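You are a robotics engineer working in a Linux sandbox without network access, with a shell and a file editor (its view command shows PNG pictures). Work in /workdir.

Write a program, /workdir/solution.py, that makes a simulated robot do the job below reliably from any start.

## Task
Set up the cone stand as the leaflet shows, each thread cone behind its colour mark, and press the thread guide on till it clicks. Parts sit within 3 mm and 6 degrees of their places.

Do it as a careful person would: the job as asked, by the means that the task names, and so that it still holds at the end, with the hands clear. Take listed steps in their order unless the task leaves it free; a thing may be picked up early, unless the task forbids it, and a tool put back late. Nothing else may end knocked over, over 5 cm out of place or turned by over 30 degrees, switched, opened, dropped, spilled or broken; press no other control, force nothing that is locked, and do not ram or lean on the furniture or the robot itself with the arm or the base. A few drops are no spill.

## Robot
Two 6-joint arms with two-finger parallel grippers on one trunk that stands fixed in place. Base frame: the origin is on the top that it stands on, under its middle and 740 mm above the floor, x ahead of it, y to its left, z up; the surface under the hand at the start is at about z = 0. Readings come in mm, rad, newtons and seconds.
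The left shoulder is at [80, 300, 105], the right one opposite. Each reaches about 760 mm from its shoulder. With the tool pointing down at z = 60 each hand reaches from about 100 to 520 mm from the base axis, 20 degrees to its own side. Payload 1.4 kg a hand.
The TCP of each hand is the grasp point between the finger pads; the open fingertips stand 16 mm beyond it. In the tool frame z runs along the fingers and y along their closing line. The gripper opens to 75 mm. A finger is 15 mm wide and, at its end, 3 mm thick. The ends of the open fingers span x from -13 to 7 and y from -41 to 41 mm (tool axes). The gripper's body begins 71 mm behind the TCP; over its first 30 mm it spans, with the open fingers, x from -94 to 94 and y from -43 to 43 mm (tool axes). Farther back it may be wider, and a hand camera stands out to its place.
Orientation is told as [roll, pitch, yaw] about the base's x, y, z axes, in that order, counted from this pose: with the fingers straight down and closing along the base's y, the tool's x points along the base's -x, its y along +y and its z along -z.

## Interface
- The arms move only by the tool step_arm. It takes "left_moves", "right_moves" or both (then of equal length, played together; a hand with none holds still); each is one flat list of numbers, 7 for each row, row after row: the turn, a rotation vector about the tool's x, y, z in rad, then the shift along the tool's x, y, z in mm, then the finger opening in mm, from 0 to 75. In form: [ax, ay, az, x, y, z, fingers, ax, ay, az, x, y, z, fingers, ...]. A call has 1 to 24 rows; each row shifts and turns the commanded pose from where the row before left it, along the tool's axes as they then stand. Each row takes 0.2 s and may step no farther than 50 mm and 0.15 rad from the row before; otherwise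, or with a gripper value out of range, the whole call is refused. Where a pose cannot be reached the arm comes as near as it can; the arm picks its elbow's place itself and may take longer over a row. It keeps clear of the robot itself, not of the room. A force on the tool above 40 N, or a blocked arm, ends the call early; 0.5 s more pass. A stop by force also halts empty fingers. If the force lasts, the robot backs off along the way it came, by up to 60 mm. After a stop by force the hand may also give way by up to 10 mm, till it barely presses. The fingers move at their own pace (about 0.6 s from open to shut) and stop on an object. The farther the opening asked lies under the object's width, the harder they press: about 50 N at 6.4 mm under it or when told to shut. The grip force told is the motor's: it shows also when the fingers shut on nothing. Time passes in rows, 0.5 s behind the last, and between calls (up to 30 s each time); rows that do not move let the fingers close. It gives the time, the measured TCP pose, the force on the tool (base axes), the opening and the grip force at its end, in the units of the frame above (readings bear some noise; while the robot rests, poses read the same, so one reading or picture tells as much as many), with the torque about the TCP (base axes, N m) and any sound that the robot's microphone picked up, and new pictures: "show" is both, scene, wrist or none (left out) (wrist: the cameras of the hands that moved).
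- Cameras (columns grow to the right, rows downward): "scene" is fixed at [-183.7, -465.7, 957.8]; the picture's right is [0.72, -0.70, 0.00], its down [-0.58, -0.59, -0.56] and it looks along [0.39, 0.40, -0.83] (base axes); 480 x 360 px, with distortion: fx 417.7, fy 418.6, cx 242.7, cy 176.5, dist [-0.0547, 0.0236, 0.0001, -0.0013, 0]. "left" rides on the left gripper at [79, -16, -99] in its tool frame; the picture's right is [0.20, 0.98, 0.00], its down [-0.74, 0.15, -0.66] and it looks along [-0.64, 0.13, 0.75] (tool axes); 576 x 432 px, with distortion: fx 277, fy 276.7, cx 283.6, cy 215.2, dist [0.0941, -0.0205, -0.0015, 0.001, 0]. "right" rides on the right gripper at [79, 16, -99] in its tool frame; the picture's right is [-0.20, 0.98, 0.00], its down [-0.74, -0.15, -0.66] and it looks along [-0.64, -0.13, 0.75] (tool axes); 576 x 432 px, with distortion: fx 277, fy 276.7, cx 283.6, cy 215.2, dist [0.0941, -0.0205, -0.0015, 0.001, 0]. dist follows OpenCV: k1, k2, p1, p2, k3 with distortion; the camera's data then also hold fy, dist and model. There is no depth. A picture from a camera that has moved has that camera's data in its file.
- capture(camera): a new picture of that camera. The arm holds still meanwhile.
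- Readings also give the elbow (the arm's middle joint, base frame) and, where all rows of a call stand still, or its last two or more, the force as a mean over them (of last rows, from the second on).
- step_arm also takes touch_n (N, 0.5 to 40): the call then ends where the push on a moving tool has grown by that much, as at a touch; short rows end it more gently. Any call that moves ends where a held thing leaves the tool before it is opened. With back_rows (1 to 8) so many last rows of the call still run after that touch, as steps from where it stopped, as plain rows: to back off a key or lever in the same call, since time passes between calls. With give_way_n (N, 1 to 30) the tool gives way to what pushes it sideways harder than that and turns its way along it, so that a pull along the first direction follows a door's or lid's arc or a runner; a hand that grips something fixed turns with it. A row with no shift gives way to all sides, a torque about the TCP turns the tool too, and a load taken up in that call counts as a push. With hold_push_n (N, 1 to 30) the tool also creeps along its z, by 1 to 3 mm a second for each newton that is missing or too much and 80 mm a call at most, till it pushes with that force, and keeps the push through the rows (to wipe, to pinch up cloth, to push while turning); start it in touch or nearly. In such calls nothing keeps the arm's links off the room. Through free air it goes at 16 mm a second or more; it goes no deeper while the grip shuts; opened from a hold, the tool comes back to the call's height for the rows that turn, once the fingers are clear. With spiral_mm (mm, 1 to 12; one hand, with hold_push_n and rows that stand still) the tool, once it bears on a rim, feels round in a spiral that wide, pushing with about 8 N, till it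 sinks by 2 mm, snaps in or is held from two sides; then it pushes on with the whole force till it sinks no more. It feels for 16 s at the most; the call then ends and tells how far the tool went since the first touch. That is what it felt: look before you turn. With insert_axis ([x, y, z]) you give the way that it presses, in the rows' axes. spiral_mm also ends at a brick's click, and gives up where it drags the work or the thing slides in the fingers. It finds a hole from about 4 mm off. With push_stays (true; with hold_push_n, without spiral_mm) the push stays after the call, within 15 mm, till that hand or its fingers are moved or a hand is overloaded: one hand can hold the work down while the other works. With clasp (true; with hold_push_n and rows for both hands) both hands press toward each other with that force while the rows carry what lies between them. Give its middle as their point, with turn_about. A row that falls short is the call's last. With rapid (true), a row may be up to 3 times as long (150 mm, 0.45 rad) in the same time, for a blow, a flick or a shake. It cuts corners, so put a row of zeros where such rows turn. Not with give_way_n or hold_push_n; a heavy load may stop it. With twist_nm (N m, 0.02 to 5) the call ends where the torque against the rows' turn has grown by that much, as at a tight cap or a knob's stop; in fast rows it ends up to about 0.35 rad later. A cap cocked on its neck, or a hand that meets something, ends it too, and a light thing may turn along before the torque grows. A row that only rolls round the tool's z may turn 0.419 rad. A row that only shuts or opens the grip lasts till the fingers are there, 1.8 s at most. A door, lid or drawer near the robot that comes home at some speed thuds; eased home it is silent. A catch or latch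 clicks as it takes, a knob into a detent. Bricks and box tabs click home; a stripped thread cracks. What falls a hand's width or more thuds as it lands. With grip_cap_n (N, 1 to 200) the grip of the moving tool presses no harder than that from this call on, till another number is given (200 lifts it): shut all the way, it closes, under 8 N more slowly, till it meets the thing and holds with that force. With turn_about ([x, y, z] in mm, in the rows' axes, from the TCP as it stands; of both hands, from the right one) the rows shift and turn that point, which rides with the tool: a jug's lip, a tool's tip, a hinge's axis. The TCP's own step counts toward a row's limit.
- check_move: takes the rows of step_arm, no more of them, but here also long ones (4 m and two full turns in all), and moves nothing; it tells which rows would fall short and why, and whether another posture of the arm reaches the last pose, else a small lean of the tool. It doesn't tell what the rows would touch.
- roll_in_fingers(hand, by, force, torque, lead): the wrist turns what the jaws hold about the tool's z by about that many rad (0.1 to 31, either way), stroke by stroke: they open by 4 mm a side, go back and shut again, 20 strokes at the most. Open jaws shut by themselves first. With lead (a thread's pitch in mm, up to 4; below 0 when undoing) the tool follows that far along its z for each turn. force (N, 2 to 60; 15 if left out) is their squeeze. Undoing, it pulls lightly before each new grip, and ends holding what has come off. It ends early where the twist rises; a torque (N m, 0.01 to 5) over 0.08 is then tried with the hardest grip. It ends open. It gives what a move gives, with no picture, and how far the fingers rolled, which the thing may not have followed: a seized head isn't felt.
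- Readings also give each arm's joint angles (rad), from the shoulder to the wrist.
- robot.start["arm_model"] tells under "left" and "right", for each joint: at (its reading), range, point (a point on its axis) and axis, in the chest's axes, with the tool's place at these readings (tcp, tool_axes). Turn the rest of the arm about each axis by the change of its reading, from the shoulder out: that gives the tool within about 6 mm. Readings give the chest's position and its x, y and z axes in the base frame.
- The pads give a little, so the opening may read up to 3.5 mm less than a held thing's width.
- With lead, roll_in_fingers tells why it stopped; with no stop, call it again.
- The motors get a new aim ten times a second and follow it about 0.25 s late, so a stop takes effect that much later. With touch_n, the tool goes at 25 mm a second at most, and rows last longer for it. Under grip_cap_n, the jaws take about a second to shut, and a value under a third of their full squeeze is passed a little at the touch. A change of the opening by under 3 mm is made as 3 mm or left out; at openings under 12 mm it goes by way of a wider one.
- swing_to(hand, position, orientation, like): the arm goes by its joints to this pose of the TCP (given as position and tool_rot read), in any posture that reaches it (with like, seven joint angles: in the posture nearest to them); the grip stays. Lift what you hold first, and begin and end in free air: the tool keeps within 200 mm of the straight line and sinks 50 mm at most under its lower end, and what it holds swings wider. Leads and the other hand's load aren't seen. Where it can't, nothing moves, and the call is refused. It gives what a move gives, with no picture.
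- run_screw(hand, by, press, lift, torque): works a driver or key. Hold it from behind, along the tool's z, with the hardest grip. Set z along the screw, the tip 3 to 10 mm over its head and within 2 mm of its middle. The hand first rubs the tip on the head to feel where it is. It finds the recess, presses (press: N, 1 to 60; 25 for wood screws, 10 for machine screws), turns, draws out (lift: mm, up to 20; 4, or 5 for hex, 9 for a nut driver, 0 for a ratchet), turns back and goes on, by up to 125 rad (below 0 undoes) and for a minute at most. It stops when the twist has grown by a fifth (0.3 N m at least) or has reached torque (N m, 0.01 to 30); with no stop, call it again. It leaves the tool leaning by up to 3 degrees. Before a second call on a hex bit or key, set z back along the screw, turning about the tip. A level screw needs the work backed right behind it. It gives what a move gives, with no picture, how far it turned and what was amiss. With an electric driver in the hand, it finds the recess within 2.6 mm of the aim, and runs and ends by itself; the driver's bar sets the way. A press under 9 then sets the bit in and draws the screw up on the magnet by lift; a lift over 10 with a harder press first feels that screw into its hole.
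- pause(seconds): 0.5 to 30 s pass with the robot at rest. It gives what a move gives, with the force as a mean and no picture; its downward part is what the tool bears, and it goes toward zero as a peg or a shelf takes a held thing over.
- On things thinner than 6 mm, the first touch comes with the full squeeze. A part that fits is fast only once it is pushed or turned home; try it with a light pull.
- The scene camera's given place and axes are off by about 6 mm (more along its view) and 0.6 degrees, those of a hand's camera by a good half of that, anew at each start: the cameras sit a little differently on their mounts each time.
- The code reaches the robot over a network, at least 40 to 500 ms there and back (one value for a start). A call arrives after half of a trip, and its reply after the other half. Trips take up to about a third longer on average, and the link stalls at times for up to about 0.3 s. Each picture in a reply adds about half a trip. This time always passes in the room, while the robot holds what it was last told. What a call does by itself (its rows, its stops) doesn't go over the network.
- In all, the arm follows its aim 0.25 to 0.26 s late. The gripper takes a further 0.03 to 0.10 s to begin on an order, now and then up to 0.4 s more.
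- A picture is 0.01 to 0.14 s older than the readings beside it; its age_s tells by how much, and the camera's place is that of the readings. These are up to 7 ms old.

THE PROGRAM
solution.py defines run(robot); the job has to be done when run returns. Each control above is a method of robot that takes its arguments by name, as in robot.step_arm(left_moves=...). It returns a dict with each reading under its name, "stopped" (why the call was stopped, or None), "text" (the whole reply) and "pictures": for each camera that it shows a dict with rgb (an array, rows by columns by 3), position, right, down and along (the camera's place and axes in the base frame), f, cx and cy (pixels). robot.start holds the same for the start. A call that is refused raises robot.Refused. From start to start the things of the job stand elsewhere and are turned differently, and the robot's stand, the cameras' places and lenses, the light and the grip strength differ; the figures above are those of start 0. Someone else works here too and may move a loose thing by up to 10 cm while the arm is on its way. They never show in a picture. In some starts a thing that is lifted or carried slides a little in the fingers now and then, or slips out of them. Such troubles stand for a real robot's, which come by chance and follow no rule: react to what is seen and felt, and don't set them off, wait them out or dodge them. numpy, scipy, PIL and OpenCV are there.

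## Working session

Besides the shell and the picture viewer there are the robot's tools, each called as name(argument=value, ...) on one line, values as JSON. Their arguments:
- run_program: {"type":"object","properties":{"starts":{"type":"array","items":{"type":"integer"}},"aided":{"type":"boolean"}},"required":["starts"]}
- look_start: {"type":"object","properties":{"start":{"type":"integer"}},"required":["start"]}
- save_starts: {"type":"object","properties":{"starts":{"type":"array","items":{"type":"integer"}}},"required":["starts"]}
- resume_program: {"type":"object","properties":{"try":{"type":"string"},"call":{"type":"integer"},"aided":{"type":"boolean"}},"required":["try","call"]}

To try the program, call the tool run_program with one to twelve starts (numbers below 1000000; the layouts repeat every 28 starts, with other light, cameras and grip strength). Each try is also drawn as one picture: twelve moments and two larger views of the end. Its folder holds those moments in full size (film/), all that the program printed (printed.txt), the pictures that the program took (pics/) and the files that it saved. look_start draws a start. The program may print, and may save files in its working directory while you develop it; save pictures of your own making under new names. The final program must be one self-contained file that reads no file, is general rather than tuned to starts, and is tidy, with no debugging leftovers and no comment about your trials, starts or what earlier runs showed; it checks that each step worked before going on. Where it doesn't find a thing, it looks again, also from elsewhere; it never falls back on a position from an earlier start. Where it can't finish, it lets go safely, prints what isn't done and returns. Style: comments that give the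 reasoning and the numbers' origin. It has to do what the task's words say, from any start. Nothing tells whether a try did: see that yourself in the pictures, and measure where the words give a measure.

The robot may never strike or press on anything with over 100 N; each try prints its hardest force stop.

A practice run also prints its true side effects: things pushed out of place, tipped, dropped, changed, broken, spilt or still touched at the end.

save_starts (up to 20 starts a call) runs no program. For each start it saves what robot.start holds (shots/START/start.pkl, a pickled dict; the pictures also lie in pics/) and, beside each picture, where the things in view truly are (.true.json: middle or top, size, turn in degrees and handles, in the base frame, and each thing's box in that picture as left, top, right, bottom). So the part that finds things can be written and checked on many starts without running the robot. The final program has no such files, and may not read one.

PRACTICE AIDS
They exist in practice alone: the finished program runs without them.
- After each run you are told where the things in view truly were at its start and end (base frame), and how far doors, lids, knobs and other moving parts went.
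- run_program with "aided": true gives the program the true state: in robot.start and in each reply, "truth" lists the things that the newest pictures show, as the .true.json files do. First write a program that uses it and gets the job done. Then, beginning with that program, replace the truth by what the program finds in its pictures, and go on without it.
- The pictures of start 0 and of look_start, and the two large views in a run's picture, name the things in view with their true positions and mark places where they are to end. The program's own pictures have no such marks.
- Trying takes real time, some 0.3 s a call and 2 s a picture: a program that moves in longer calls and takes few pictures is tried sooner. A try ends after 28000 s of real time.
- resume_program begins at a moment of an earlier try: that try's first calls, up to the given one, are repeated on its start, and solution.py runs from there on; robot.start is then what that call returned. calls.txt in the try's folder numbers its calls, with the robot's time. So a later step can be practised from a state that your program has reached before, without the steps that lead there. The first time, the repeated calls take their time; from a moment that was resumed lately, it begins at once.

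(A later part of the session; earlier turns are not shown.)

```bash
cd /workdir && cat src/a_geometry.py src/b_arm.py
```

```text
"""Sets up the cone stand in the leaflet's order: felt pads, cone holders, thread cones, mast, thread guide.

The joint readings are degrees off, so the arms first calibrate themselves on what their cameras see. Things are
located by fitting their outlines to the hand cameras' pictures. Every move is planned against convex shapes of all
known things; a part that no single grip can bring to its place goes by way of the table. Before a part goes on, it
and the stand are measured in the same pictures, which cancels what is left of the arm's error.

Units are mm, rad and N. Sizes of things and of the hand were measured in pictures unless a comment says otherwise.
"""
from collections import namedtuple
from itertools import islice, permutations

import cv2
import numpy as np
from scipy.linalg import block_diag
from scipy.optimize import least_squares
from scipy.spatial import ConvexHull
from scipy.spatial.transform import Rotation

DEG = np.pi / 180
X, Y, UP = np.eye(3)


class Trouble(Exception):
    """A step did not work out as expected."""


# ---------------------------------------------------------------- poses (4 x 4; leading axes broadcast)

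def turn(vector):
    vector = np.asarray(vector, float)
    return Rotation.from_rotvec(vector.reshape(-1, 3)).as_matrix().reshape(vector.shape + (3,))


def pose(place=(0, 0, 0), matrix=np.eye(3)):
    place = np.asarray(place, float)
    result = np.zeros(np.broadcast_shapes(place.shape[:-1], matrix.shape[:-2]) + (4, 4))
    result[..., :3, :3], result[..., :3, 3], result[..., 3, 3] = matrix, place, 1
    return result


def about(axis, angle, place=(0, 0, 0)):
    return pose(place, turn(np.multiply.outer(angle, axis)))


def inverse(p):
    back = np.swapaxes(p[..., :3, :3], -1, -2)
    return pose(-(back @ p[..., :3, 3:])[..., 0], back)


def apply(p, points):
    points = np.asarray(points, float)
    if points.ndim == 1:
        return p[..., :3, :3] @ points + p[..., :3, 3]
    return points @ np.swapaxes(p[..., :3, :3], -1, -2) + p[..., None, :3, 3]


def shifted(p, by):
    return pose(p[..., :3, 3] + by, p[..., :3, :3])


def nudged(p, step):
    """The pose moved by step = (turn, shift), both along its own axes."""
    return p @ pose(step[..., 3:], turn(step[..., :3]))


def step_between(a, b):
    """The step with nudged(a, step) == b."""
    d = inverse(a) @ b
    vector = Rotation.from_matrix(d[..., :3, :3].reshape(-1, 3, 3)).as_rotvec()
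    return np.concatenate([vector.reshape(d.shape[:-2] + (3,)), d[..., :3, 3]], -1)


def between(a, b, count):
    """`count` poses on the straight way from a to b, the last being b."""
    return nudged(a, np.outer(np.arange(1, count + 1) / count, step_between(a, b)))


def where(p):
    return p[..., :3, 3]


def yaw_of(p):
    return np.arctan2(p[..., 1, 0], p[..., 0, 0])


def lean_of(p):
    return np.arccos(np.clip(p[..., 2, 2], -1, 1))


def norm(v):
    return np.sqrt((v * v).sum(-1))


def unit(v):
    return v / np.maximum(norm(v), 1e-9)[..., None]


def spread(degrees, mm):
    """Covariance of a step, from the standard deviations of its turn and shift."""
    return np.diag(np.r_[np.ones(3) * degrees * DEG, np.ones(3) * mm] ** 2)


def carried(offset):
    """Turns a step of a pose p into the same motion as a step of p @ offset."""
    back = offset[:3, :3].T
    return np.block([[back, np.zeros((3, 3))], [back @ np.cross(np.eye(3), offset[:3, 3]).T, back]])


def circle(count):
    return np.arange(count) * 2 * np.pi / count


def grid(*axes):
    return np.stack(np.meshgrid(*axes, indexing="ij"), -1).reshape(-1, len(axes)).astype(float)


# ---------------------------------------------------------------- convex solids (as sets of corner points)

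def block(width, depth, *heights):
    return grid((-width / 2, width / 2), (-depth / 2, depth / 2), heights)


def lathe(*profile, count=32):
    """Rings about z; the profile lists (radius, height)."""
    a = circle(count)
    return np.vstack([np.c_[r * np.cos(a), r * np.sin(a), np.full(count, z)] for r, z in profile])


def rounded(width, depth, radius, *heights):
    ring = apply(about(UP, np.pi / 32), lathe(*[(radius, z) for z in heights]))
    ring[:, :2] += np.sign(ring[:, :2]) * (width / 2 - radius, depth / 2 - radius)
    return ring


def along_x(points):
    return points[:, [2, 0, 1]]


# The widest gap between two convex solids along any direction is a lower bound of their distance. These directions
# (the six axes first) are some 10 degrees apart, which gives away a few mm at most.
COMPASS = np.vstack([np.eye(3), -np.eye(3)] + [lathe((np.cos(e), np.sin(e)), count=int(48 * np.cos(e)))
                                               for e in np.arange(-80, 81, 10) * DEG]).astype(np.float32)
FAR = 45.0     # gaps wider than this are all alike


class Obstacles:
    def __init__(self, solids):
        self.extent = np.array([(s @ COMPASS.T).max(0) for s in solids], np.float32)

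    def gap(self, bodies):
        """The least gap to any of the bodies, for each of their poses; a body is [pose, corner, xyz]."""
        least = np.full(len(bodies[0]), FAR, np.float32)
        for body in bodies:
            body = body.astype(np.float32)
            rough = (np.c_[body.min(1), -body.max(1)][:, None] - self.extent[:, :6]).max(2)
            n, m = np.nonzero(rough < least[:, None])
            rows, index = np.unique(n, return_inverse=True)
            near = np.full((len(rows), len(COMPASS)), np.inf, np.float32)
            for corner in body[rows].swapaxes(0, 1):
                np.minimum(near, corner @ COMPASS.T, out=near)
            np.minimum.at(least, n, (near[index] - self.extent[m]).max(1))
        return least


# ---------------------------------------------------------------- the arms

DOWNWARD = pose(matrix=np.diag([-1.0, 1.0, -1.0]))    # the tool pose from which roll, pitch and yaw are counted
JOINTS = [0, 1, 3, 4, 5, 6]                           # the third of the seven readings is a fixed joint
WIDE_OPEN = 75.0


def aimed(yaw, tilt):
    """A tool with a level closing line, its fingers tilted from straight down toward the heading `yaw`."""
    return about(UP, yaw) @ about(Y, -tilt) @ DOWNWARD


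def finger_solids(opening):
    """Tip and root of each wedge-shaped finger, in tool axes."""
    waist = [(7.1, 7.45, -11.1), (7.1, 0, -11.1), (-28.5, 0.7, -11.1)]
    tip = np.array([(7, 0, 16), (7, 2.73, 16), (-5.1, 0, 16), (-5.1, 2.73, 16)] + waist)
    root = np.array(waist + [(7.3, 26.8, -58), (7.3, 0, -58), (-72.7, 4.7, -58)])
    return [(s + Y * opening / 2) * (1, side, 1) for side in (1, -1) for s in (tip, root)]


class Chain:
    """An arm's kinematics in closed form: a turntable, three parallel pitch joints and two crossing wrist joints.

    Points in the arm's upright plane are complex numbers (radius - i height), so a pitch is a multiplication.
    """

    def __init__(self, model, chest):
        points = apply(chest, np.array(model["point"])[JOINTS])
        axes = unit(np.array(model["axis"])[JOINTS]) @ chest[:3, :3].T
        tool = chest @ pose(model["tcp"], Rotation.from_matrix(np.transpose(model["tool_axes"])).as_matrix())
        wrist = points[5] + axes[5] * ((points[4] - points[5]) @ axes[5])
        self.foot = points[0] * (1, 1, 0)
        ahead, nose = np.cross(axes[1], UP), np.cross(tool[:3, 2], axes[1])
        sense = np.sign((axes * [UP, axes[1], axes[1], axes[1], -nose, tool[:3, 2]]).sum(1))    # the arms are mirrored
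        flat = (np.vstack([points[1:4], wrist]) - self.foot) @ (ahead - 1j * UP)
        self.shoulder, self.upper, self.fore = flat[0], abs(flat[1] - flat[0]), abs(flat[2] - flat[1])
        self.hand = (flat[3] - flat[2]) / (unit(nose) @ (ahead - 1j * UP))
        self.wrist = apply(inverse(tool), wrist)
        self.limits = np.sort(sense * (np.array(model["range"]).T - model["at"])[:, JOINTS], 0) + self.angles(tool)
        self.limits[0, 2] = 0.3    # a straighter elbow adds no reach worth having and can't be steered finely

    def frames(self, q):
        """Poses of the upper arm, forearm, wrist motor and tool."""
        frame = about(UP, q[..., 0], self.foot)
        frames = []
        for k, link in enumerate((self.shoulder, self.upper, self.fore)):
            frame = frame @ about(Y, q[..., k + 1], (link.real, 0, -link.imag))
            frames.append(frame)
        frame = frame @ about(-X, q[..., 4], (self.hand.real, 0, -self.hand.imag)) @ about(-UP, q[..., 5])
        return frames + [frame @ DOWNWARD @ pose(-self.wrist)]

    def tool(self, q):
        return self.frames(q)[3]

    def angles(self, tool):
        """Joint angles with the elbow up; out of reach, the elbow comes out straight, which is past its limit."""
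        w = apply(tool, self.wrist) - self.foot
        heading = np.arctan2(w[..., 1], w[..., 0])
        m = about(UP, -heading) @ tool @ DOWNWARD
        pitch = np.arctan2(m[..., 0, 2], m[..., 2, 2])
        span = norm(w[..., :2]) - 1j * w[..., 2] - self.shoulder - self.hand * np.exp(1j * pitch)
        elbow = np.arccos(np.clip((abs(span) ** 2 - self.upper ** 2 - self.fore ** 2)
                                  / (2 * self.upper * self.fore), -1, 1))
        shoulder = np.angle(span) - np.angle(self.upper + self.fore * np.exp(1j * elbow))
        return np.stack([heading, shoulder, elbow, pitch - shoulder - elbow, np.arcsin(np.clip(m[..., 1, 2], -1, 1)),
                         -np.arctan2(m[..., 1, 0], m[..., 1, 1])], -1)


# The palm with its racks, the wrist behind it and the camera with its stalk; all but the racks are grown by 4 mm.
def palm_solids(sign):
    camera = grid((62, 100), (-20 - 16 * sign, 20 - 16 * sign), (-124, -81))
    stalk = np.vstack([camera[camera[:, 2] < -100], grid((-30,), (-12, 12), (-150, -118))])
    return [grid((-99, 10), (-52, 52), (-58, -90)), lathe((36, -90), (36, -200), count=8) - 44 * X, camera, stalk]


LINKS = [grid((115, 295), (-40, 40), (-35, 35)), grid((-35, 280), (-35, 35), (-35, 55)),
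         np.vstack([grid((-35, 60), (-38, 38), (35,)), grid((-35, 104), (-38, 38), (-45, -110))])]
HAND_MASS = np.array([-40.0, 0, -100])     # about the middle of the gripper's body

# What an arm's readings may be off by (standard deviations): joint zeros, sag of four joints for 300 mm of lever,
# the arm's footing, and the camera's mount once that is measured against the fingers.
ERROR_SIZES = np.r_[[3 * DEG] * 6, [0.5 * DEG] * 4, [0.3 * DEG] * 3, [2.0] * 3, [0.2 * DEG] * 3, [0.6] * 3]
STIFFNESS = np.array([80, 80, 80, 10, 10, 10]) * 1000.0    # of the joints, N mm / rad, from lag against force
FINGERTIP = np.array([7.0, 0, 16])         # the lowest corner of fingers that tilt forward
HARDEST_PUSH = 36                          # push fits take up to 30 N, and the arm stops itself at 40
DEAD_BAND = 7.0                            # by how much a command may turn back before the tool follows
TOUCH = 10.0                               # friction alone seldom shows as that much in a slow, straight move
ROW_MM, ROW_RAD = 35.0, 0.12               # well inside the longest row allowed


class Arm:
    """One arm. All poses that go in and out are true poses, as far as `errors` tells them from the readings."""

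    def __init__(self, robot, side):
        start = robot.start
        self.robot, self.side, self.sign = robot, side, 1 if side == "left" else -1
        self.chain = Chain(start["arm_model"][side], pose(start["chest position"], np.transpose(start["chest axes"])))
        self.palm = palm_solids(self.sign)
        self.errors = np.zeros(len(ERROR_SIZES))
        self.opening = WIDE_OPEN
        self.load, self.grip = None, None       # the thing held, and how
        self.heard = ""
        self.note(start)
        self.mount = self.given_mount = inverse(self.reading) @ camera_of(start["pictures"][side])
        self.mount_support = 0.5                # a fit of the fingers must be better than this to count

    def note(self, reply):
        angles = reply[self.side + "_tool_rot"]
        self.reading = pose(reply[self.side + "_position"], Rotation.from_euler("xyz", angles).as_matrix()) @ DOWNWARD
        self.width, self.reply = reply[self.side + "_opening"], reply
        self.heard += str(reply.get("heard", ""))
        return reply

    @property
    def holding(self):
        return self.width > 1.5 and self.reply[self.side + "_gripper_force"] > 1

    def slack(self, q, errors):
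        """True minus read joint angles."""
        frames = self.chain.frames(q)
        mass = apply(frames[3], HAND_MASS)
        pivots = [(where(f), f[..., :3, 1]) for f in frames[:3]]
        pivots.append((apply(frames[3], self.chain.wrist), frames[2][..., :3, 0]))
        levers = np.stack([np.cross(mass - point, axis)[..., 2] for point, axis in pivots], -1)
        result = np.zeros_like(q) + errors[:6]
        result[..., 1:5] += errors[6:10] * levers / 300
        return result

    def footing(self, errors):
        return nudged(pose(self.chain.foot), errors[10:16]) @ pose(-self.chain.foot)

    def true_angles(self, reading, errors):
        q = self.chain.angles(reading)
        return q + self.slack(q, errors)

    def true_camera(self, reading, errors):
        return self.footing(errors) @ self.chain.tool(self.true_angles(reading, errors)) @ nudged(self.mount, errors[16:])

    @property
    def q(self):
        return self.true_angles(self.reading, self.errors)

    @property
    def tool(self):
        return self.tool_at(self.q)

    @property
    def camera(self):
        return self.true_camera(self.reading, self.errors)

    def tool_at(self, q):
        return self.footing(self.errors) @ self.chain.tool(q)

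    def angles_for(self, tool):
        return self.chain.angles(inverse(self.footing(self.errors)) @ tool)

    def room(self, q):
        """How far the joints stay from their limits, both as they are and as they are read."""
        low, high = self.chain.limits + np.sort([np.zeros(6), self.errors[:6]], 0)[::-1]
        return np.minimum(q - low, high - q).min(-1)

    def strain(self, tool, margin=0.025):
        """A cost for the posture at these tool poses; infinite where they are out of reach."""
        q = self.angles_for(tool)
        room = self.room(q)
        outside = norm((apply(tool, self.chain.wrist) - self.chain.foot)[..., :2]) > 65     # off the turntable's axis
        cost = np.maximum(0, 1 - room / 0.2) ** 2 + 0.2 * q[..., 4] ** 2 + 0.05 * q[..., 5] ** 2
        return np.where((room > margin) & outside, cost, np.inf)

    def drawn_in(self, heading, radius):
        """A tool pose over the table's things, close to the arm's foot, from which the camera sees them well."""
        return about(UP, heading, self.chain.foot) @ shifted(aimed(0, 17 * DEG), (radius, 0, 125 + 0.35 * radius))

    def bodies(self, q, opening=None, loaded=True):
        """The solids of the fingers, hand, links and load, at these joint angles."""
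        frames = [self.footing(self.errors) @ f for f in self.chain.frames(q)]
        hand = finger_solids(self.width if opening is None else opening) + self.palm
        if loaded and self.load:
            hand = hand + [apply(inverse(self.grip.tool), s) for s in self.load.kind.solids]
        return [apply(frames[3], s) for s in hand] + [apply(f, s) for f, s in zip(frames, LINKS)]

    def steps_along(self, path):
        """Rows through these joint angles.

        They are steps from the present reading. So whatever the soft joints lag behind their command is kept, and
        each move makes up for what the one before fell short.
        """
        read = path - self.slack(path - self.errors[:6], self.errors)
        poses = np.concatenate([self.reading[None], self.chain.tool(read)])
        steps = []
        for a, b in zip(poses, poses[1:]):
            step = step_between(a, b)
            part = np.concatenate([a[None], between(a, b, int(max(norm(step[:3]) / ROW_RAD, norm(step[3:]) / ROW_MM)) + 1)])
            steps += list(step_between(part[:-1], part[1:]))
        return steps

    def play(self, steps, **options):
        """Sends steps as rows; returns why they were stopped, if they were."""
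        for first in range(0, len(steps), 24):
            rows = [float(v) for step in steps[first:first + 24] for v in (*step, self.opening)]
            if self.note(self.robot.step_arm(**{self.side + "_moves": rows}, **options))["stopped"]:
                break
        return self.reply["stopped"]

    def follow(self, path, **options):
        """Goes through these joint angles; tells whether a touch that was asked for ended that early."""
        for _ in range(12):
            width = self.width
            stopped = self.play(self.steps_along(path), **options)
            if not stopped or (options and "left the tool" not in stopped):
                return bool(stopped)
            # Felt that gives way is at times taken for lost. Then the fingers still press, and haven't moved.
            if "left the tool" not in stopped or not self.holding or self.width < width - 1.5:
                break
            path = path[norm(path - self.q).argmin():]
        raise Trouble(f"the {self.side} arm {stopped}")

    def slide(self, goal, pace=12.0, **options):
        """Goes straight to a tool pose, `pace` mm a row."""
        step = step_between(self.tool, goal)
        count = int((norm(step[3:]) + 150 * norm(step[:3])) / pace) + 1
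        return self.follow(self.angles_for(between(self.tool, goal, count)), **options)

    def approach(self, goal, way, within=1.0):
        """Comes to a tool pose along the direction `way`; returns how far short of it the hand was held up.

        A joint at rest sticks and then jumps, but one that keeps going one way keeps a steady lag. So the rest of
        the way is halved again and again, and each step makes up for the one before.
        """
        lost = 0.0
        for _ in range(10):
            miss = where(goal) - where(self.tool)
            rest = miss @ way
            if rest < -2 or (rest < 1.5 and norm(miss - rest * way) < within):
                break
            aim = shifted(goal, -max(0, rest / 2 - 2) * way)
            stopped = self.slide(aim, 3.5, touch_n=TOUCH)
            lost += DEAD_BAND if stopped else (where(aim) - where(self.tool)) @ way
            if lost > 1.9 * DEAD_BAND:
                return (where(goal) - where(self.tool)) @ way
        return 0.0

    def sink(self, depth, force=TOUCH):
        """Goes straight down from where the tool is, till it bears on something; returns how far it got."""
        goal = shifted(self.tool, -depth * UP)
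        for _ in range(4):       # friction may pass for a touch, but not twice at one place
            before = where(self.tool)[2]
            stopped = self.slide(shifted(self.tool, (where(goal)[2] - before) * UP), 4.0, touch_n=force)
            if not stopped or before - where(self.tool)[2] < 2:
                break
        return depth - (where(self.tool) - where(goal))[2]

    def yielding(self, q):
        """How far each joint gives way, for each newton with which the fingertips press straight down."""
        heights = apply(self.tool_at(q[..., None, :] + 1e-4 * np.eye(7, 6, -1)), FINGERTIP)[..., 2]
        return (heights[..., :1] - heights[..., 1:]) / 1e-4 / STIFFNESS

    def press(self, done):
        """Presses down on what the fingertips touch, 3 N more at a time, till done() holds; then eases off.

        A command that merely went down would also push sideways, since the wrist is softer than the arm. So each
        joint's command goes ahead by just what that joint will give way.
        """
        ramp = self.chain.tool(self.chain.angles(self.reading) + np.outer(np.arange(HARDEST_PUSH + 1), self.yielding(self.q)))
        for level in range(3, HARDEST_PUSH + 1, 3):
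            if self.play(step_between(ramp[level - 3:level], ramp[level - 2:level + 1])):
                raise Trouble(f"the {self.side} arm {self.reply['stopped']}")
            force = np.array(self.reply[self.side + "_force"])
            if done() or force[2] > HARDEST_PUSH - 3 or force[2] < 0.6 * level - 4 or norm(force[:2]) > 8:
                break
        self.play(step_between(ramp[level:0:-1], ramp[level - 1::-1]))

    def fingers(self, opening, **options):
        self.opening = float(min(opening, WIDE_OPEN))
        self.play([np.zeros(6)] * 3, **options)


def camera_of(picture):
    axes = np.transpose([picture["right"], picture["down"], picture["along"]])
    return pose(picture["position"], Rotation.from_matrix(axes).as_matrix())
```

```bash
cd /workdir && cat src/c_vision.py src/d_things.py
```

```text
# ---------------------------------------------------------------- pictures and outline fitting

FAINTEST = 0.02            # contrast of the faintest edge that counts; grain and wood figure stay under it
BLEED = 0.45               # pixels by which a bright ground eats into the outline of a dark part
EITHER = (0, 0, 0)         # the tone of bare metal, which may be lighter or darker than what is behind it

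# Colours are told by three sums of log R, G, B: brightness, blue over red, green over both. Counted from those of
# the table's wood in the same picture, they don't depend on exposure or cast, and the last two not on shade either.
HUE_AXES = np.array([[1 / 3, -1, -0.5], [1 / 3, 0, 1], [1 / 3, 1, -0.5]], np.float32)
WOOD_HUE = (-0.52, 0.045)
LOOKS = {"dark": ((-0.65, 0.46, -0.06), (1.1, 0.3, 0.15)),       # middle and spread
         "pale": ((0.4, 0.37, -0.03), (0.8, 0.22, 0.15)),
         "metal": ((0.0, 0.3, -0.045), (2.0, 0.33, 0.06)),
         "timber": ((0.3, 0.09, 0.04), (2.0, 0.16, 0.04)),
         "yellow": ((-0.37, -1.24, 0.56), (1.5, 0.6, 0.35)),
         "green": ((-0.55, 0.62, 0.53), (1.5, 0.45, 0.3)),
         "red": ((-0.8, -0.77, -0.65), (1.5, 0.5, 0.4)),
         "blue": ((-0.58, 1.35, -0.15), (1.5, 0.55, 0.3))}


def ahead_of_lens(c, near=8.0):
    """A convex solid in camera coordinates, cut off just in front of the lens."""
    front = c[:, 2] > near
    if front.all() or not front.any():
        return c[front]
    a, b = c[front][:, None], c[~front][None]
    cut = a + (b - a) * ((a[..., 2] - near) / (a[..., 2] - b[..., 2] + 1e-9))[..., None]
    return np.vstack([c[front], cut.reshape(-1, 3)])


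def silhouette(c, step):
    """Points on the outline of a convex solid, `step` rad apart, and the outline's direction there."""
    c = ahead_of_lens(c)
    if len(c) < 3:
        return np.zeros((0, 3)), np.zeros((0, 3))
    hull = cv2.convexHull((1000 * c[:, :2] / c[:, 2:]).astype(np.float32), returnPoints=False).ravel()
    a, b = c[hull], c[np.roll(hull, -1)]
    ends = np.r_[0, np.cumsum(norm(unit(a) - unit(b)) + 1e-9)]
    count = max(8, int(ends[-1] / step))
    at = (np.arange(count) + 0.5) * ends[-1] / count
    k = np.searchsorted(ends, at) - 1
    t = (at - ends[k]) / (ends[k + 1] - ends[k])
    t = t * norm(a)[k] / (t * norm(a)[k] + (1 - t) * norm(b)[k])
    return a[k] + (b - a)[k] * t[:, None], unit(b - a)[k]


class View:
    """A picture, the camera pose believed for it, and the part of it that the robot itself does not cover."""

    def __init__(self, picture, camera):
        self.camera = camera
        self.rgb = cv2.GaussianBlur(np.asarray(picture["rgb"], np.float32), (0, 0), 0.6)
        self.size = np.array(self.rgb.shape[1::-1])
        self.focal = np.array([picture["f"], picture.get("fy", picture["f"])], float)
        self.centre = np.array([picture["cx"], picture["cy"]], float)
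        self.dist = np.array(picture.get("dist", np.zeros(5)), float)
        self.free = np.zeros(self.rgb.shape[:2], np.uint8)
        self.free[4:-4, 4:-4] = 1

    def pixels(self, c):
        n = c[..., :2] / np.maximum(c[..., 2:], 1.0)
        x, y = n[..., 0], n[..., 1]
        k1, k2, p1, p2, k3 = self.dist
        r = np.minimum(x * x + y * y, 2.0)     # the polynomial holds only as far as the picture's corners
        radial = 1 + r * (k1 + r * (k2 + r * k3))
        bent = np.stack([x * radial + 2 * p1 * x * y + p2 * (r + 2 * x * x),
                         y * radial + 2 * p2 * x * y + p1 * (r + 2 * y * y)], -1)
        return bent * self.focal + self.centre

    def local(self, points):
        return apply(inverse(self.camera), points)

    def lookup(self, image, c):
        """An image's values at points in camera coordinates; those at its corner for points behind the lens."""
        p = (np.clip(self.pixels(c), 0, self.size - 1) * (c[..., 2:] > 9)).round().astype(int)
        return image[p[..., 1], p[..., 0]]

    def colours(self, pixels):
        p = pixels.astype(np.float32)
        return cv2.remap(self.rgb, p[..., 0], p[..., 1], cv2.INTER_LINEAR, borderMode=cv2.BORDER_REPLICATE)

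    def likeness(self, look):
        """An image of how much each pixel has a look (see LOOKS): +1 fully, -1 not at all, 0 where the robot is."""
        hues = cv2.GaussianBlur(np.log(self.rgb + 8) @ HUE_AXES, (0, 0), 1.0)
        sample = hues[::3, ::3][self.free[::3, ::3] > 0]
        wood = sample[(np.abs(sample[:, 1:] - WOOD_HUE) < (0.25, 0.12)).all(1)]
        reference = np.median(wood, 0) if len(wood) > 200 else np.r_[np.median(sample[:, 0]), WOOD_HUE]
        middle, width = LOOKS[look]
        return np.clip(3 * (1 - norm((hues - reference - middle) / width)), -1, 1) * self.free

    def blot(self, image, solids, margin):
        """Clears the image where these solids show, and `margin` pixels round them."""
        for solid in solids:
            rim = silhouette(self.local(solid), 0.03)[0]
            if len(rim):
                polygon = np.clip(self.pixels(rim), -3000, 3000).round().astype(np.int32)
                cv2.fillPoly(image, [polygon], 0)
                cv2.polylines(image, [polygon], True, 0, 2 * margin)
        return image


class Outline:
    """The outline of a convex solid or face. `tone` weighs R, G, B so that the inside is the higher.

    `greyer` adds the ratio of blue to red, which tells grey things from wood and ignores their shadows and ribs.
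    """

    def __init__(self, points, tone, weight=1.0, keep=None, facing=None, greyer=0.0):
        self.points, self.weight = points, weight
        self.tone = np.r_[np.divide(tone, np.abs(tone).sum() or 1), greyer]
        self.keep = keep          # picks, from points and the eye in the thing's axes, those on real edges
        self.facing = facing      # a face shows only from the side of this normal


def hidden(points, eye, screens):
    """Which points are behind a screen, or before one that looks the same. A screen is (faces, pose, alike)."""
    result = np.zeros(len(points), bool)
    for faces, place, alike in screens:
        normals = faces[:, :3] @ place[:3, :3].T
        outside = normals @ (eye - where(place)) + faces[:, 3]
        rate = (points - eye) @ normals.T
        t = -outside / np.where(np.abs(rate) < 1e-9, 1e-9, rate)
        leave = np.minimum(np.where(rate >= 0, t, np.inf).min(1), np.inf if alike else 1 - 4 / norm(points - eye))
        result |= np.where(rate < 0, t, 0).max(1) < leave
    return result


class Edges:
    """Points on a thing's outlines, as one view should show them."""

    def __init__(self, view, outlines, place, screens=()):
        to_camera = inverse(view.camera) @ place
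        back = inverse(to_camera)
        eye, rows = where(back), [np.zeros((0, 11))]
        for line in outlines:
            if line.facing is None or unit(eye - line.points.mean(0)) @ line.facing > 0.15:
                c, along = silhouette(apply(to_camera, line.points), 4 / view.focal[0])
                keep = line.keep(apply(back, c), eye) if line.keep and len(c) else np.ones(len(c), bool)
                rows.append(np.c_[c, along, np.tile([*line.tone, line.weight], (len(c), 1))][keep])
        rows = np.vstack(rows)
        rows = rows[view.lookup(view.free, rows[:, :3]) > 0]
        rows = rows[~hidden(apply(view.camera, rows[:, :3]), where(view.camera), screens)]
        c = rows[:, :3]
        self.view, self.tone, self.weight, self.pixels = view, rows[:, 6:10], rows[:, 10], view.pixels(c)
        self.tangent = unit(view.pixels(c + 0.1 * rows[:, 3:6]) - self.pixels)
        self.outward = self.tangent[:, ::-1] * (1, -1)
        per_mm = np.stack([((view.pixels(c + 0.05 * axis) - self.pixels) * self.outward).sum(1) / 0.05
                           for axis in to_camera[:3, :3].T], 1)
        self.slopes = np.c_[np.cross(apply(back, c), per_mm), per_mm]    # outward pixels per unit of a step

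    def measure(self, reach):
        """How far out each edge truly lies (pixels), and whether one was found within reach."""
        if not len(self.pixels):
            return np.zeros(0), np.zeros(0, bool)
        s = np.arange(-reach - 2, reach + 3.0)
        across = self.pixels[:, None] + s[None, :, None] * self.outward[:, None]
        colours = sum(self.view.colours(across + k * self.tangent[:, None]) for k in (-1.2, 0, 1.2)) / 3
        grey = np.log((colours[..., 2] + 8) / (colours[..., 0] + 8)) * colours.mean((1, 2))[:, None]
        change, level = colours[:, :-2] - colours[:, 2:], (colours[:, :-2] + colours[:, 2:]).mean(2) + 30
        fall = np.where(self.tone[:, :3].any(1)[:, None], np.einsum("nsc,nc->ns", change, self.tone[:, :3]),
                        np.abs(change).mean(2)) + self.tone[:, 3:] * (grey[:, :-2] - grey[:, 2:])
        contrast = (fall / level)[:, 1:-1]
        peak = (fall[:, 1:-1] >= fall[:, :-2]) & (fall[:, 1:-1] > fall[:, 2:]) & (contrast > FAINTEST)
        merit = peak * np.sqrt(np.clip(contrast, 0, 0.3)) * np.exp(-0.5 * (s[2:-2] / reach) ** 2)
        k, n = merit.argmax(1) + 1, np.arange(len(fall))
        before, at, after = fall[n, k - 1], fall[n, k], fall[n, k + 1]
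        fraction = 0.5 * (before - after) / np.minimum(before - 2 * at + after, -1e-6)
        return s[k + 1] + np.clip(fraction, -0.5, 0.5) + BLEED * (self.tone[:, 3] > 0), merit.max(1) > 0


class Thing:
    """A kind of thing at a pose that is known to within the covariance `doubt`."""

    def __init__(self, kind, place, doubt=None):
        self.kind, self.place, self.doubt = kind, place, doubt
        self.seat = None                      # for a part that is mounted, its pose on the base
        self.shown, self.count = 0, 0         # how many of its outline points a fit sought, and found in place
        self.support = 0.0                    # the share of those found

    @property
    def convincing(self):
        """Whether a fit found the thing. A base that is off along its length would still meet its long edges."""
        return self.count >= 20 and self.support > (0.75 if self.kind.name == "base" and self.shown > 150 else 0.5)

    def solids(self):
        return [apply(self.place, s) for s in self.kind.solids]


VIEW_DOUBT = spread(0.3, 2.0)      # how far two calibrated views may disagree about a thing


def fit(views, things, others=(), reaches=(9, 6, 3, 2), starts=None):
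    """Refines some things' poses on their edges and returns them as new things, in the first view's frame.

    Each further view may be a little off as a whole. What it then tells is how the things lie to each other.
    """
    count, pivot = len(things), things[0].place
    guesses = [t.place for t in things] + [pivot] * len(views[1:])
    doubts = [t.doubt for t in things] + [VIEW_DOUBT] * len(views[1:])
    prior, poses = np.linalg.inv(block_diag(*doubts)), np.array(guesses)
    if starts is not None:
        poses[:count] = starts
    for reach in reaches:
        slopes, columns = [], []
        for v, view in enumerate(views):
            shift = poses[count + v - 1] @ inverse(pivot) if v else np.eye(4)
            scene = [(t.kind, shift @ p) for t, p in [*zip(things, poses), *((t, t.place) for t in others)]]
            for k, (kind, place) in enumerate(scene[:count]):
                edges = Edges(view, kind.outlines, place, kind.screens(view, place, scene[:k] + scene[k + 1:]))
                slope = np.zeros((len(edges.weight), len(poses), 6))
                slope[:, k] = edges.slopes * (1, 1, not kind.round, 1, 1, 1)
                if v:
                    slope[:, count + v - 1] = edges.slopes @ carried(inverse(pivot) @ poses[k])
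                slopes.append(slope.reshape(-1, 6 * len(poses)))
                columns.append((*edges.measure(reach), edges.weight, np.full(len(slope), k)))
        slope, (offset, seen, weight, owner) = np.vstack(slopes), map(np.concatenate, zip(*columns))
        step, drift = np.zeros(6 * len(poses)), step_between(np.array(guesses), poses).ravel()
        for scale in reach * np.array([1.0, 0.5, 0.3, 0.22, 0.22]):
            trust = seen * weight / (1 + ((offset - slope @ step) / scale) ** 2) ** 2
            trust = trust / (0.5 + 0.15 * reach) ** 2     # neighbouring points err together
            information = (slope.T * trust) @ slope + prior
            step = np.linalg.solve(information, (slope.T * trust) @ offset - prior @ drift)
        poses = nudged(poses, step.reshape(-1, 6))
    met, doubt = seen & (np.abs(offset - slope @ step) < 0.9), np.linalg.inv(information)
    results = [Thing(t.kind, poses[k], doubt[6 * k:6 * k + 6, 6 * k:6 * k + 6]) for k, t in enumerate(things)]
    for k, result in enumerate(results):
        result.shown, result.count = (owner == k).sum(), (met & (owner == k)).sum()
        result.support = weight[met & (owner == k)].sum() / max(weight[owner == k].sum(), 1e-9)
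    return results


def clearest(views, corners, count):
    """The indices of those views that show the most of some points, from nearest."""
    merits = np.array([v.lookup(v.free, v.local(corners)).mean() / norm(corners.mean(0) - where(v.camera)) for v in views])
    return [k for k in np.argsort(-merits)[:count] if merits[k] > 0.4 * merits.max()]


def sweep(views, images, kind, stances, spots, apart):
    """Rough poses, best first, at which the images (+1 like the kind, -1 unlike, 0 unknown) show its shape.

    Poses at one spot differ by the angle `apart` at least.
    """
    scores, pitch = np.zeros((len(stances), len(spots))), kind.pitch
    cells = np.unique((spots / (10 * pitch)).round(), axis=0, return_inverse=True)[1].ravel()
    shapes = [(core, 1 / len(kind.cores)) for core in kind.cores] + [(hole, -0.25) for hole in kind.holes]
    for cell in range(cells.max(initial=-1) + 1):      # the outline hardly changes within a cell
        near = cells == cell
        places = shifted(stances, spots[near].mean(0))
        chosen = clearest(views, apply(places[::7], np.vstack(kind.cores)).reshape(-1, 3), 3)
        for view, image in ((views[v], images[v]) for v in chosen):
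            shifts = ((spots[near] - spots[near].mean(0)) @ view.camera[:3, :3])[:, None]
            for k, to_camera in enumerate(inverse(view.camera) @ places):
                for shape, weight in shapes:
                    rim, along = silhouette(apply(to_camera, shape), 2.5 * pitch / norm(where(to_camera)))
                    if len(rim):
                        out = 0.8 * pitch * unit(np.cross(along, rim))
                        contrast = view.lookup(image, rim - out + shifts) - view.lookup(image, rim + out + shifts)
                        scores[k, near] += weight * contrast.mean(1) / (len(chosen) + 0.5)
    while scores.size and scores.max() > 0.1:
        k, n = np.unravel_index(scores.argmax(), scores.shape)
        yield shifted(stances[k], spots[n])
        similar = norm(step_between(stances[k], stances)[:, :3]) < apart
        scores[np.ix_(similar, norm(spots - spots[n]) < 4 * pitch)] = 0


# ---------------------------------------------------------------- the things (origin: middle of the underside)

DARK = (-1, -1, -1)
HERE = np.eye(4)


class Kind:
    """What all things of one kind share.

    `solids` are kept clear of; the first `flat` of them are supports that lie on the table and hide nothing.
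    `cores` have the kind's `look` and `holes` don't; they serve to find it, in steps of `pitch` mm.
    `outlines` serve to measure it. `stances` are the ways in which it may rest, at about one of the `levels`.
    `turns` map it onto itself; `lookalikes` don't, but give it much the same outline.
    """

    def __init__(self, name, look, solids, outlines, cores=None, holes=(), flat=0, stances=(HERE,), levels=(0,),
                 turns=1, lookalikes=(), pitch=4.0):
        self.name, self.look, self.solids, self.outlines, self.levels = name, look, solids, outlines, levels
        self.cores, self.holes, self.flat, self.pitch = solids[:1] if cores is None else cores, holes, flat, pitch
        self.stances, self.turns, self.round = np.array(stances), about(UP, circle(turns)), turns > 4
        self.lookalikes = lookalikes
        self.faces = [np.unique(ConvexHull(s).equations.round(3), axis=0) for s in solids[flat:]]
        corners = np.vstack(self.cores)
        self.middle = (corners.min(0) + corners.max(0)) / 2
        self.radius = norm(np.vstack(solids) - self.middle).max()

    def screens(self, view, place, others):
        """What may hide this thing's outlines: its own solids (shrunk by 1 mm) and others near the line of sight."""
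        result = [(faces + (0, 0, 0, 1.0), place, False) for faces in self.faces]
        sight = apply(place, self.middle) - where(view.camera)
        for kind, other in others:
            to = apply(other, kind.middle) - where(view.camera)
            if norm(unit(to) - unit(sight)) < 1.2 * (kind.radius / norm(to) + self.radius / norm(sight)):
                result += [(faces - (0, 0, 0, 1.5), other, kind.look == self.look == "dark") for faces in kind.faces]
        return result

    def headed(self, stance):
        """A stance in all the headings that look different: 15 degrees apart, or 5 if a core is long."""
        poses = about(UP, circle(24 if np.ptp(np.vstack(self.cores), axis=0).max() < 120 else 72)) @ stance
        alike = [k for k, p in enumerate(poses) if k and norm(step_between(p, stance @ self.turns)[:, :3]).min() < 0.01]
        return poses[:min(alike, default=None)]

    def nearest(self, place, other):
        """Of the poses that look like `place`, the one that is turned least from `other`."""
        if self.round:
            return place @ about(UP, yaw_of(inverse(place) @ other))
        alike = place @ self.turns
        return alike[norm(step_between(alike, other)[:, :3]).argmin()]


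class Grip:
    """A way to hold a part: the tool's pose in the part's axes, and the part's width between the fingers."""

    def __init__(self, spot, tool, touch, width, cost=0.0):
        self.tool = pose(spot) @ tool @ pose(np.negative(touch))     # `touch`, in tool axes, meets the part's `spot`
        self.width, self.cost = width, cost


class Part(Kind):
    """A kind of thing that the robot handles.

    `depth`: how far it slides onto its seat. `squeeze`: the grip force. `play`: how much wider the fingers open.
    `shut` is the opening asked for in a grip, and `held` the part's shape then.
    """

    def __init__(self, *args, grips, depth, squeeze, play, levels=(5,), **options):
        super().__init__(*args, levels=levels, **options)
        self.depth, self.squeeze, self.play, self.shut, self.held = depth, squeeze, play, 0, self
        tools = np.array([g.tool for g in grips])
        gaps = Obstacles(self.solids).gap([apply(tools, s) for s in palm_solids(1) + palm_solids(-1)])
        self.grips = [g for g, gap in zip(grips, gaps) if gap > 3]


def lying(angle, height, length):
    """The stance of a round part on its side."""
    return about(Y, angle * DEG, (0, 0, height)) @ pose((0, 0, -length / 2))


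def tilt_cost(tilt):
    """Up to 30 degrees the camera looks well down on the part; beyond that its view gets too flat."""
    return (max(0, tilt - 25) / 14) ** 2 + (max(0, 10 - tilt) / 25) ** 2


def slanted(height, touch, width, tilts, yaw=0.0, cost=0.0):
    return [Grip(height * UP, aimed(yaw, t * DEG), touch, width, cost + tilt_cost(t)) for t in tilts]


def pad():
    """The fingertips' lowest corner stays 2 mm over the pad's underside, and 2.5 mm to the side of its middle.

    Felt gives way in the grip and turns oval; 10 mm of that make some 4 N, which is ample for a few grams.
    """
    grips = [Grip((-2.5, 0, 2), aimed(0, t * DEG), FINGERTIP, 59, tilt_cost(t)) for t in (5, 12, 18, 24, 30, 36)]
    solid, rim = lathe((29.5, 0), (29.5, 8), count=24), lathe((29.5, 0.7), (29.5, 7.3))
    part = Part("felt pad", "dark", [solid], [Outline(rim, DARK, greyer=1.5)], turns=24, levels=(15, 4), grips=grips,
                depth=72, squeeze=12, play=10)
    part.shut = 49
    oval = (1, part.shut / 59, 1)
    part.held = Kind(part.name, "dark", [solid * oval], turns=24,
                     outlines=[Outline(rim * oval, DARK, greyer=1.5), Outline(lathe((3.5, 8)) * oval, DARK, 2, facing=UP)])
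    return part


def holder():
    """Its eight fins make a ragged outline, which therefore counts less than its round foot and bore."""
    whole = lathe((18, 0), (18, 2.5), (14.2, 36), (12, 42))
    outlines = [Outline(whole, DARK, keep=lambda p, eye: p[:, 2] < 4, greyer=2),
                Outline(whole, DARK, 0.5, keep=lambda p, eye: p[:, 2] >= 4, greyer=2),
                Outline(lathe((3.27, 42.7)), DARK, facing=UP), Outline(lathe((3.27, 0)), DARK, facing=-UP)]
    return Part("cone holder", "dark", [lathe((18, 0), (14.5, 36), (12.3, 42), count=16)], outlines, turns=24,
                stances=(HERE, lying(95, 16, 42)), lookalikes=[about(X, np.pi, 42 * UP)], depth=64, squeeze=15, play=16,
                grips=slanted(22, (1, 0, 9), 32, (-60, -45, -30, 0, 10, 18, 25, 32, 40, 48, 60, 75, 90)))


THREADS = {"yellow": (0.5, 0.5, -1), "green": (-1, 1, 0), "red": (1, -1, 0), "blue": (-1, 0, 1)}    # their tones


def cone(colour):
    thread = ((27, 7.5), (20.8, 89.2), (19.6, 95))
    outlines = [Outline(lathe(*thread), THREADS[colour], keep=lambda p, eye: p[:, 2] < 92),
                Outline(lathe((9.8, 106)), DARK, facing=UP),
                Outline(lathe((14.15, 95), (12.1, 106)), (0, 0, 1), keep=lambda p, eye: p[:, 2] > 96)]
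    solids = [lathe((27, 0), *thread, count=16), lathe((14.15, 95), (12.1, 106), count=12)]
    grips = slanted(74, (1, 0, 8), 44, (-45, -30, 0, 10, 18, 25, 32, 40, 48)) + slanted(55, (1, 0, 8), 47, (-60, -45, 45, 60, 90))
    return Part(colour + " thread cone", colour, solids, outlines, cores=[lathe(*thread, count=16)], turns=24,
                stances=(HERE, lying(94.3, 23.5, 106)), pitch=5.5, grips=grips, depth=64, squeeze=25, play=14)


def mast():
    bar = block(14, 8, 0, 196)
    sides = [Outline(bar[bar @ n > 0], EITHER, 0.5, facing=n) for n in (X, -X, Y, -Y)]
    grips = [g for height, cost in ((183, 0), (165, 0.1), (135, 0.5)) for yaw, width in ((0, 8), (np.pi / 2, 14))
             for g in slanted(height, (0, 0, 6), width, (10, 20, 30, 40, 50, 60, 75, 90), yaw, cost)]
    grips += [Grip((0, 3, height), aimed(np.pi / 2, t * DEG), (-5.1, 0, 16), 14, 3 + tilt_cost(t))     # for when it lies flat
              for height in (180, 150) for t in (55, 65, 77, 90)]
    for grip in grips:      # the other hand's camera guides the mast, so a flat view of it does less harm
        grip.cost *= 0.2
    part = Part("mast", "metal", [bar], sides, turns=2, pitch=3.0, grips=grips, depth=28, squeeze=40, play=18,
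                stances=(HERE, about(X, np.pi / 2, (0, 98, 4))))
    part.turns = np.concatenate([part.turns, about(X, np.pi, 196 * UP) @ part.turns])    # both ends are alike
    return part


HUB_TOP = 26.5


def guide():
    """It is held by its rod, beside the hub: so the hand may lean any way, as it must to reach the mast's top."""
    hub, height = block(23.5, 19.45, 0, HUB_TOP), 23.5
    rods = [along_x(lathe((2, a), (2, b), count=8)) + height * UP for a, b in ((-140, -70), (-70, -12), (12, 70), (70, 140))]
    eyelets = [block(14, 14, 17, 22) + u * X for u in SPINDLES]
    rod = along_x(lathe((2, -140), (2, 140), count=12)) + height * UP
    outlines = [Outline(hub, DARK, greyer=1.5), Outline(rod, EITHER, 0.5, keep=lambda p, eye: np.abs(p[:, 0]) > 16)]
    grips = [Grip((25, 0, height), about(X, lean * DEG) @ aimed(0, tilt * DEG), (1, 0, 10), 4,
                  max(0, abs(lean) - 45) / 30 + tilt / 100)
             for lean in (-90, -75, -60, -48, -36, -24, -12, 0, 12, 24, 36, 48, 60, 75, 90) for tilt in (0, 16, 30)]
    return Part("thread guide", "dark", [hub] + rods + eyelets, outlines, turns=2, pitch=3.0, grips=grips, depth=18,
                squeeze=50, play=12, stances=(HERE, about(X, np.pi / 2, (0, 13, 10)), about(X, np.pi, HUB_TOP * UP)))


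SPINDLES = (-132, -54, 54, 132)       # along the base's x; the colour marks lie on their -y side
PLATE_TOP, SOCKET_TOP, SPINDLE_TOP = 12.0, 39.6, 84.0


def marks():
    return [block(31.8, 10.85, PLATE_TOP) + (u, -38.4, 0) for u in SPINDLES]


def base(colours=None):
    """Each mark shows best in the channel that its colour lacks; until the colours are read, all channels count."""
    plate, socket = rounded(343.4, 95.6, 16.4, 2.6, 11.3), block(23.55, 19.5, PLATE_TOP, SOCKET_TOP)
    spindles = [lathe((3, PLATE_TOP), (3, 81), (1.3, SPINDLE_TOP), count=12) + u * X for u in SPINDLES]
    lacks = {"yellow": (0, 0, -1), "green": (-1, 0, 0), "red": (0, -1, 0), "blue": (-1, 0, 0)}
    outlines = [Outline(plate, (-0.4, 0, 1), 0.7, keep=lambda p, eye: p[:, 2] > 10.5),
                Outline(rounded(343.7, 95.25, 16.4, 3.1, 11.6), (-0.7, 0, 1), 0.2, keep=lambda p, eye: p[:, 2] < 5),
                Outline(socket, DARK), Outline(block(14.2, 8.2, SOCKET_TOP), DARK, facing=UP)]
    outlines += [Outline(m, lacks[colours[k]] if colours else DARK) for k, m in enumerate(marks())]
    outlines += [Outline(s, EITHER, 0.3) for s in spindles]
    return Kind("base", "pale", [block(344, 96, 0, PLATE_TOP), socket] + spindles, outlines, [plate],
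                [socket] + marks(), flat=1, pitch=6.0)


BOARD_TOP = 8.0


def board(name, width, depth, pegs, turns):
    """A wooden tray. The edges of its top are the ones to see: on the far side as outline, on the near side as ridge."""
    slab = block(width, depth, 0, BOARD_TOP)
    outlines = [Outline(block(width, depth, BOARD_TOP + 0.3), (0, 1, 0))]
    return Kind(name, "timber", [slab] + pegs, outlines, flat=1, turns=turns, pitch=7.0)


# The pad tray has a 3 x 3 grid of places, 76 mm apart: four pads on pedestals, four bare pegs, the mast's socket.
PAD_PLACES = np.array([(-76, -76, 15), (0, -76, 15), (76, -76, 15), (-76, 0, 15)], float)
BARE_PEGS = np.array([(0, 0, 0), (76, 0, 0), (-76, 76, 0), (0, 76, 0)], float)
MAST_PLACE = np.array([76, 76, BOARD_TOP])


def tray():
    pegs = [lathe((2.7, BOARD_TOP), (2.7, 25), count=8) + (x, y, 0) for x, y, _ in (*PAD_PLACES, *BARE_PEGS)]
    return board("pad tray", 224, 224, pegs + [block(24, 20, 0, 26) + MAST_PLACE], 1)


def full_tray():
    """The tray with its pads on: their pattern is easy to find, and it tells which way round the tray lies."""
    pads = [PAD.outlines[0].points + p for p in PAD_PLACES]
    solids = TRAY.solids[:1] + [PAD.solids[0] + p for p in PAD_PLACES] + [MAST.solids[0] + MAST_PLACE]
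    return Kind("pad tray", "dark", solids, TRAY.outlines + [Outline(p, DARK, greyer=1.5) for p in pads], pads, flat=1, pitch=8.0)


def leaflet():
    """An A3 sheet that leans back by 27 degrees; the origin is the middle of its lower edge."""
    sheet = np.array([(x, y, z) for x, z in ((0, 0), (134, 265)) for y in (-210, 210)], float)
    lower = np.minimum(sheet, (50.6, 999, 100))
    return Kind("leaflet", "pale", [np.vstack([sheet, sheet[:2] + 193 * X])],
                [Outline(sheet, (-0.5, 0, 1), keep=lambda p, eye: p[:, 2] < 60)], [lower], pitch=12.0)


PAD, HOLDER, MAST, GUIDE = pad(), holder(), mast(), guide()
CONES = {colour: cone(colour) for colour in THREADS}
TRAY = tray()
FULL_TRAY, LEAFLET = full_tray(), leaflet()
CONE_TRAY = board("cone tray", 190, 190, [], 4)
REST = board("guide rest", 90, 56, [block(14, 8, BOARD_TOP, 27)], 2)
```

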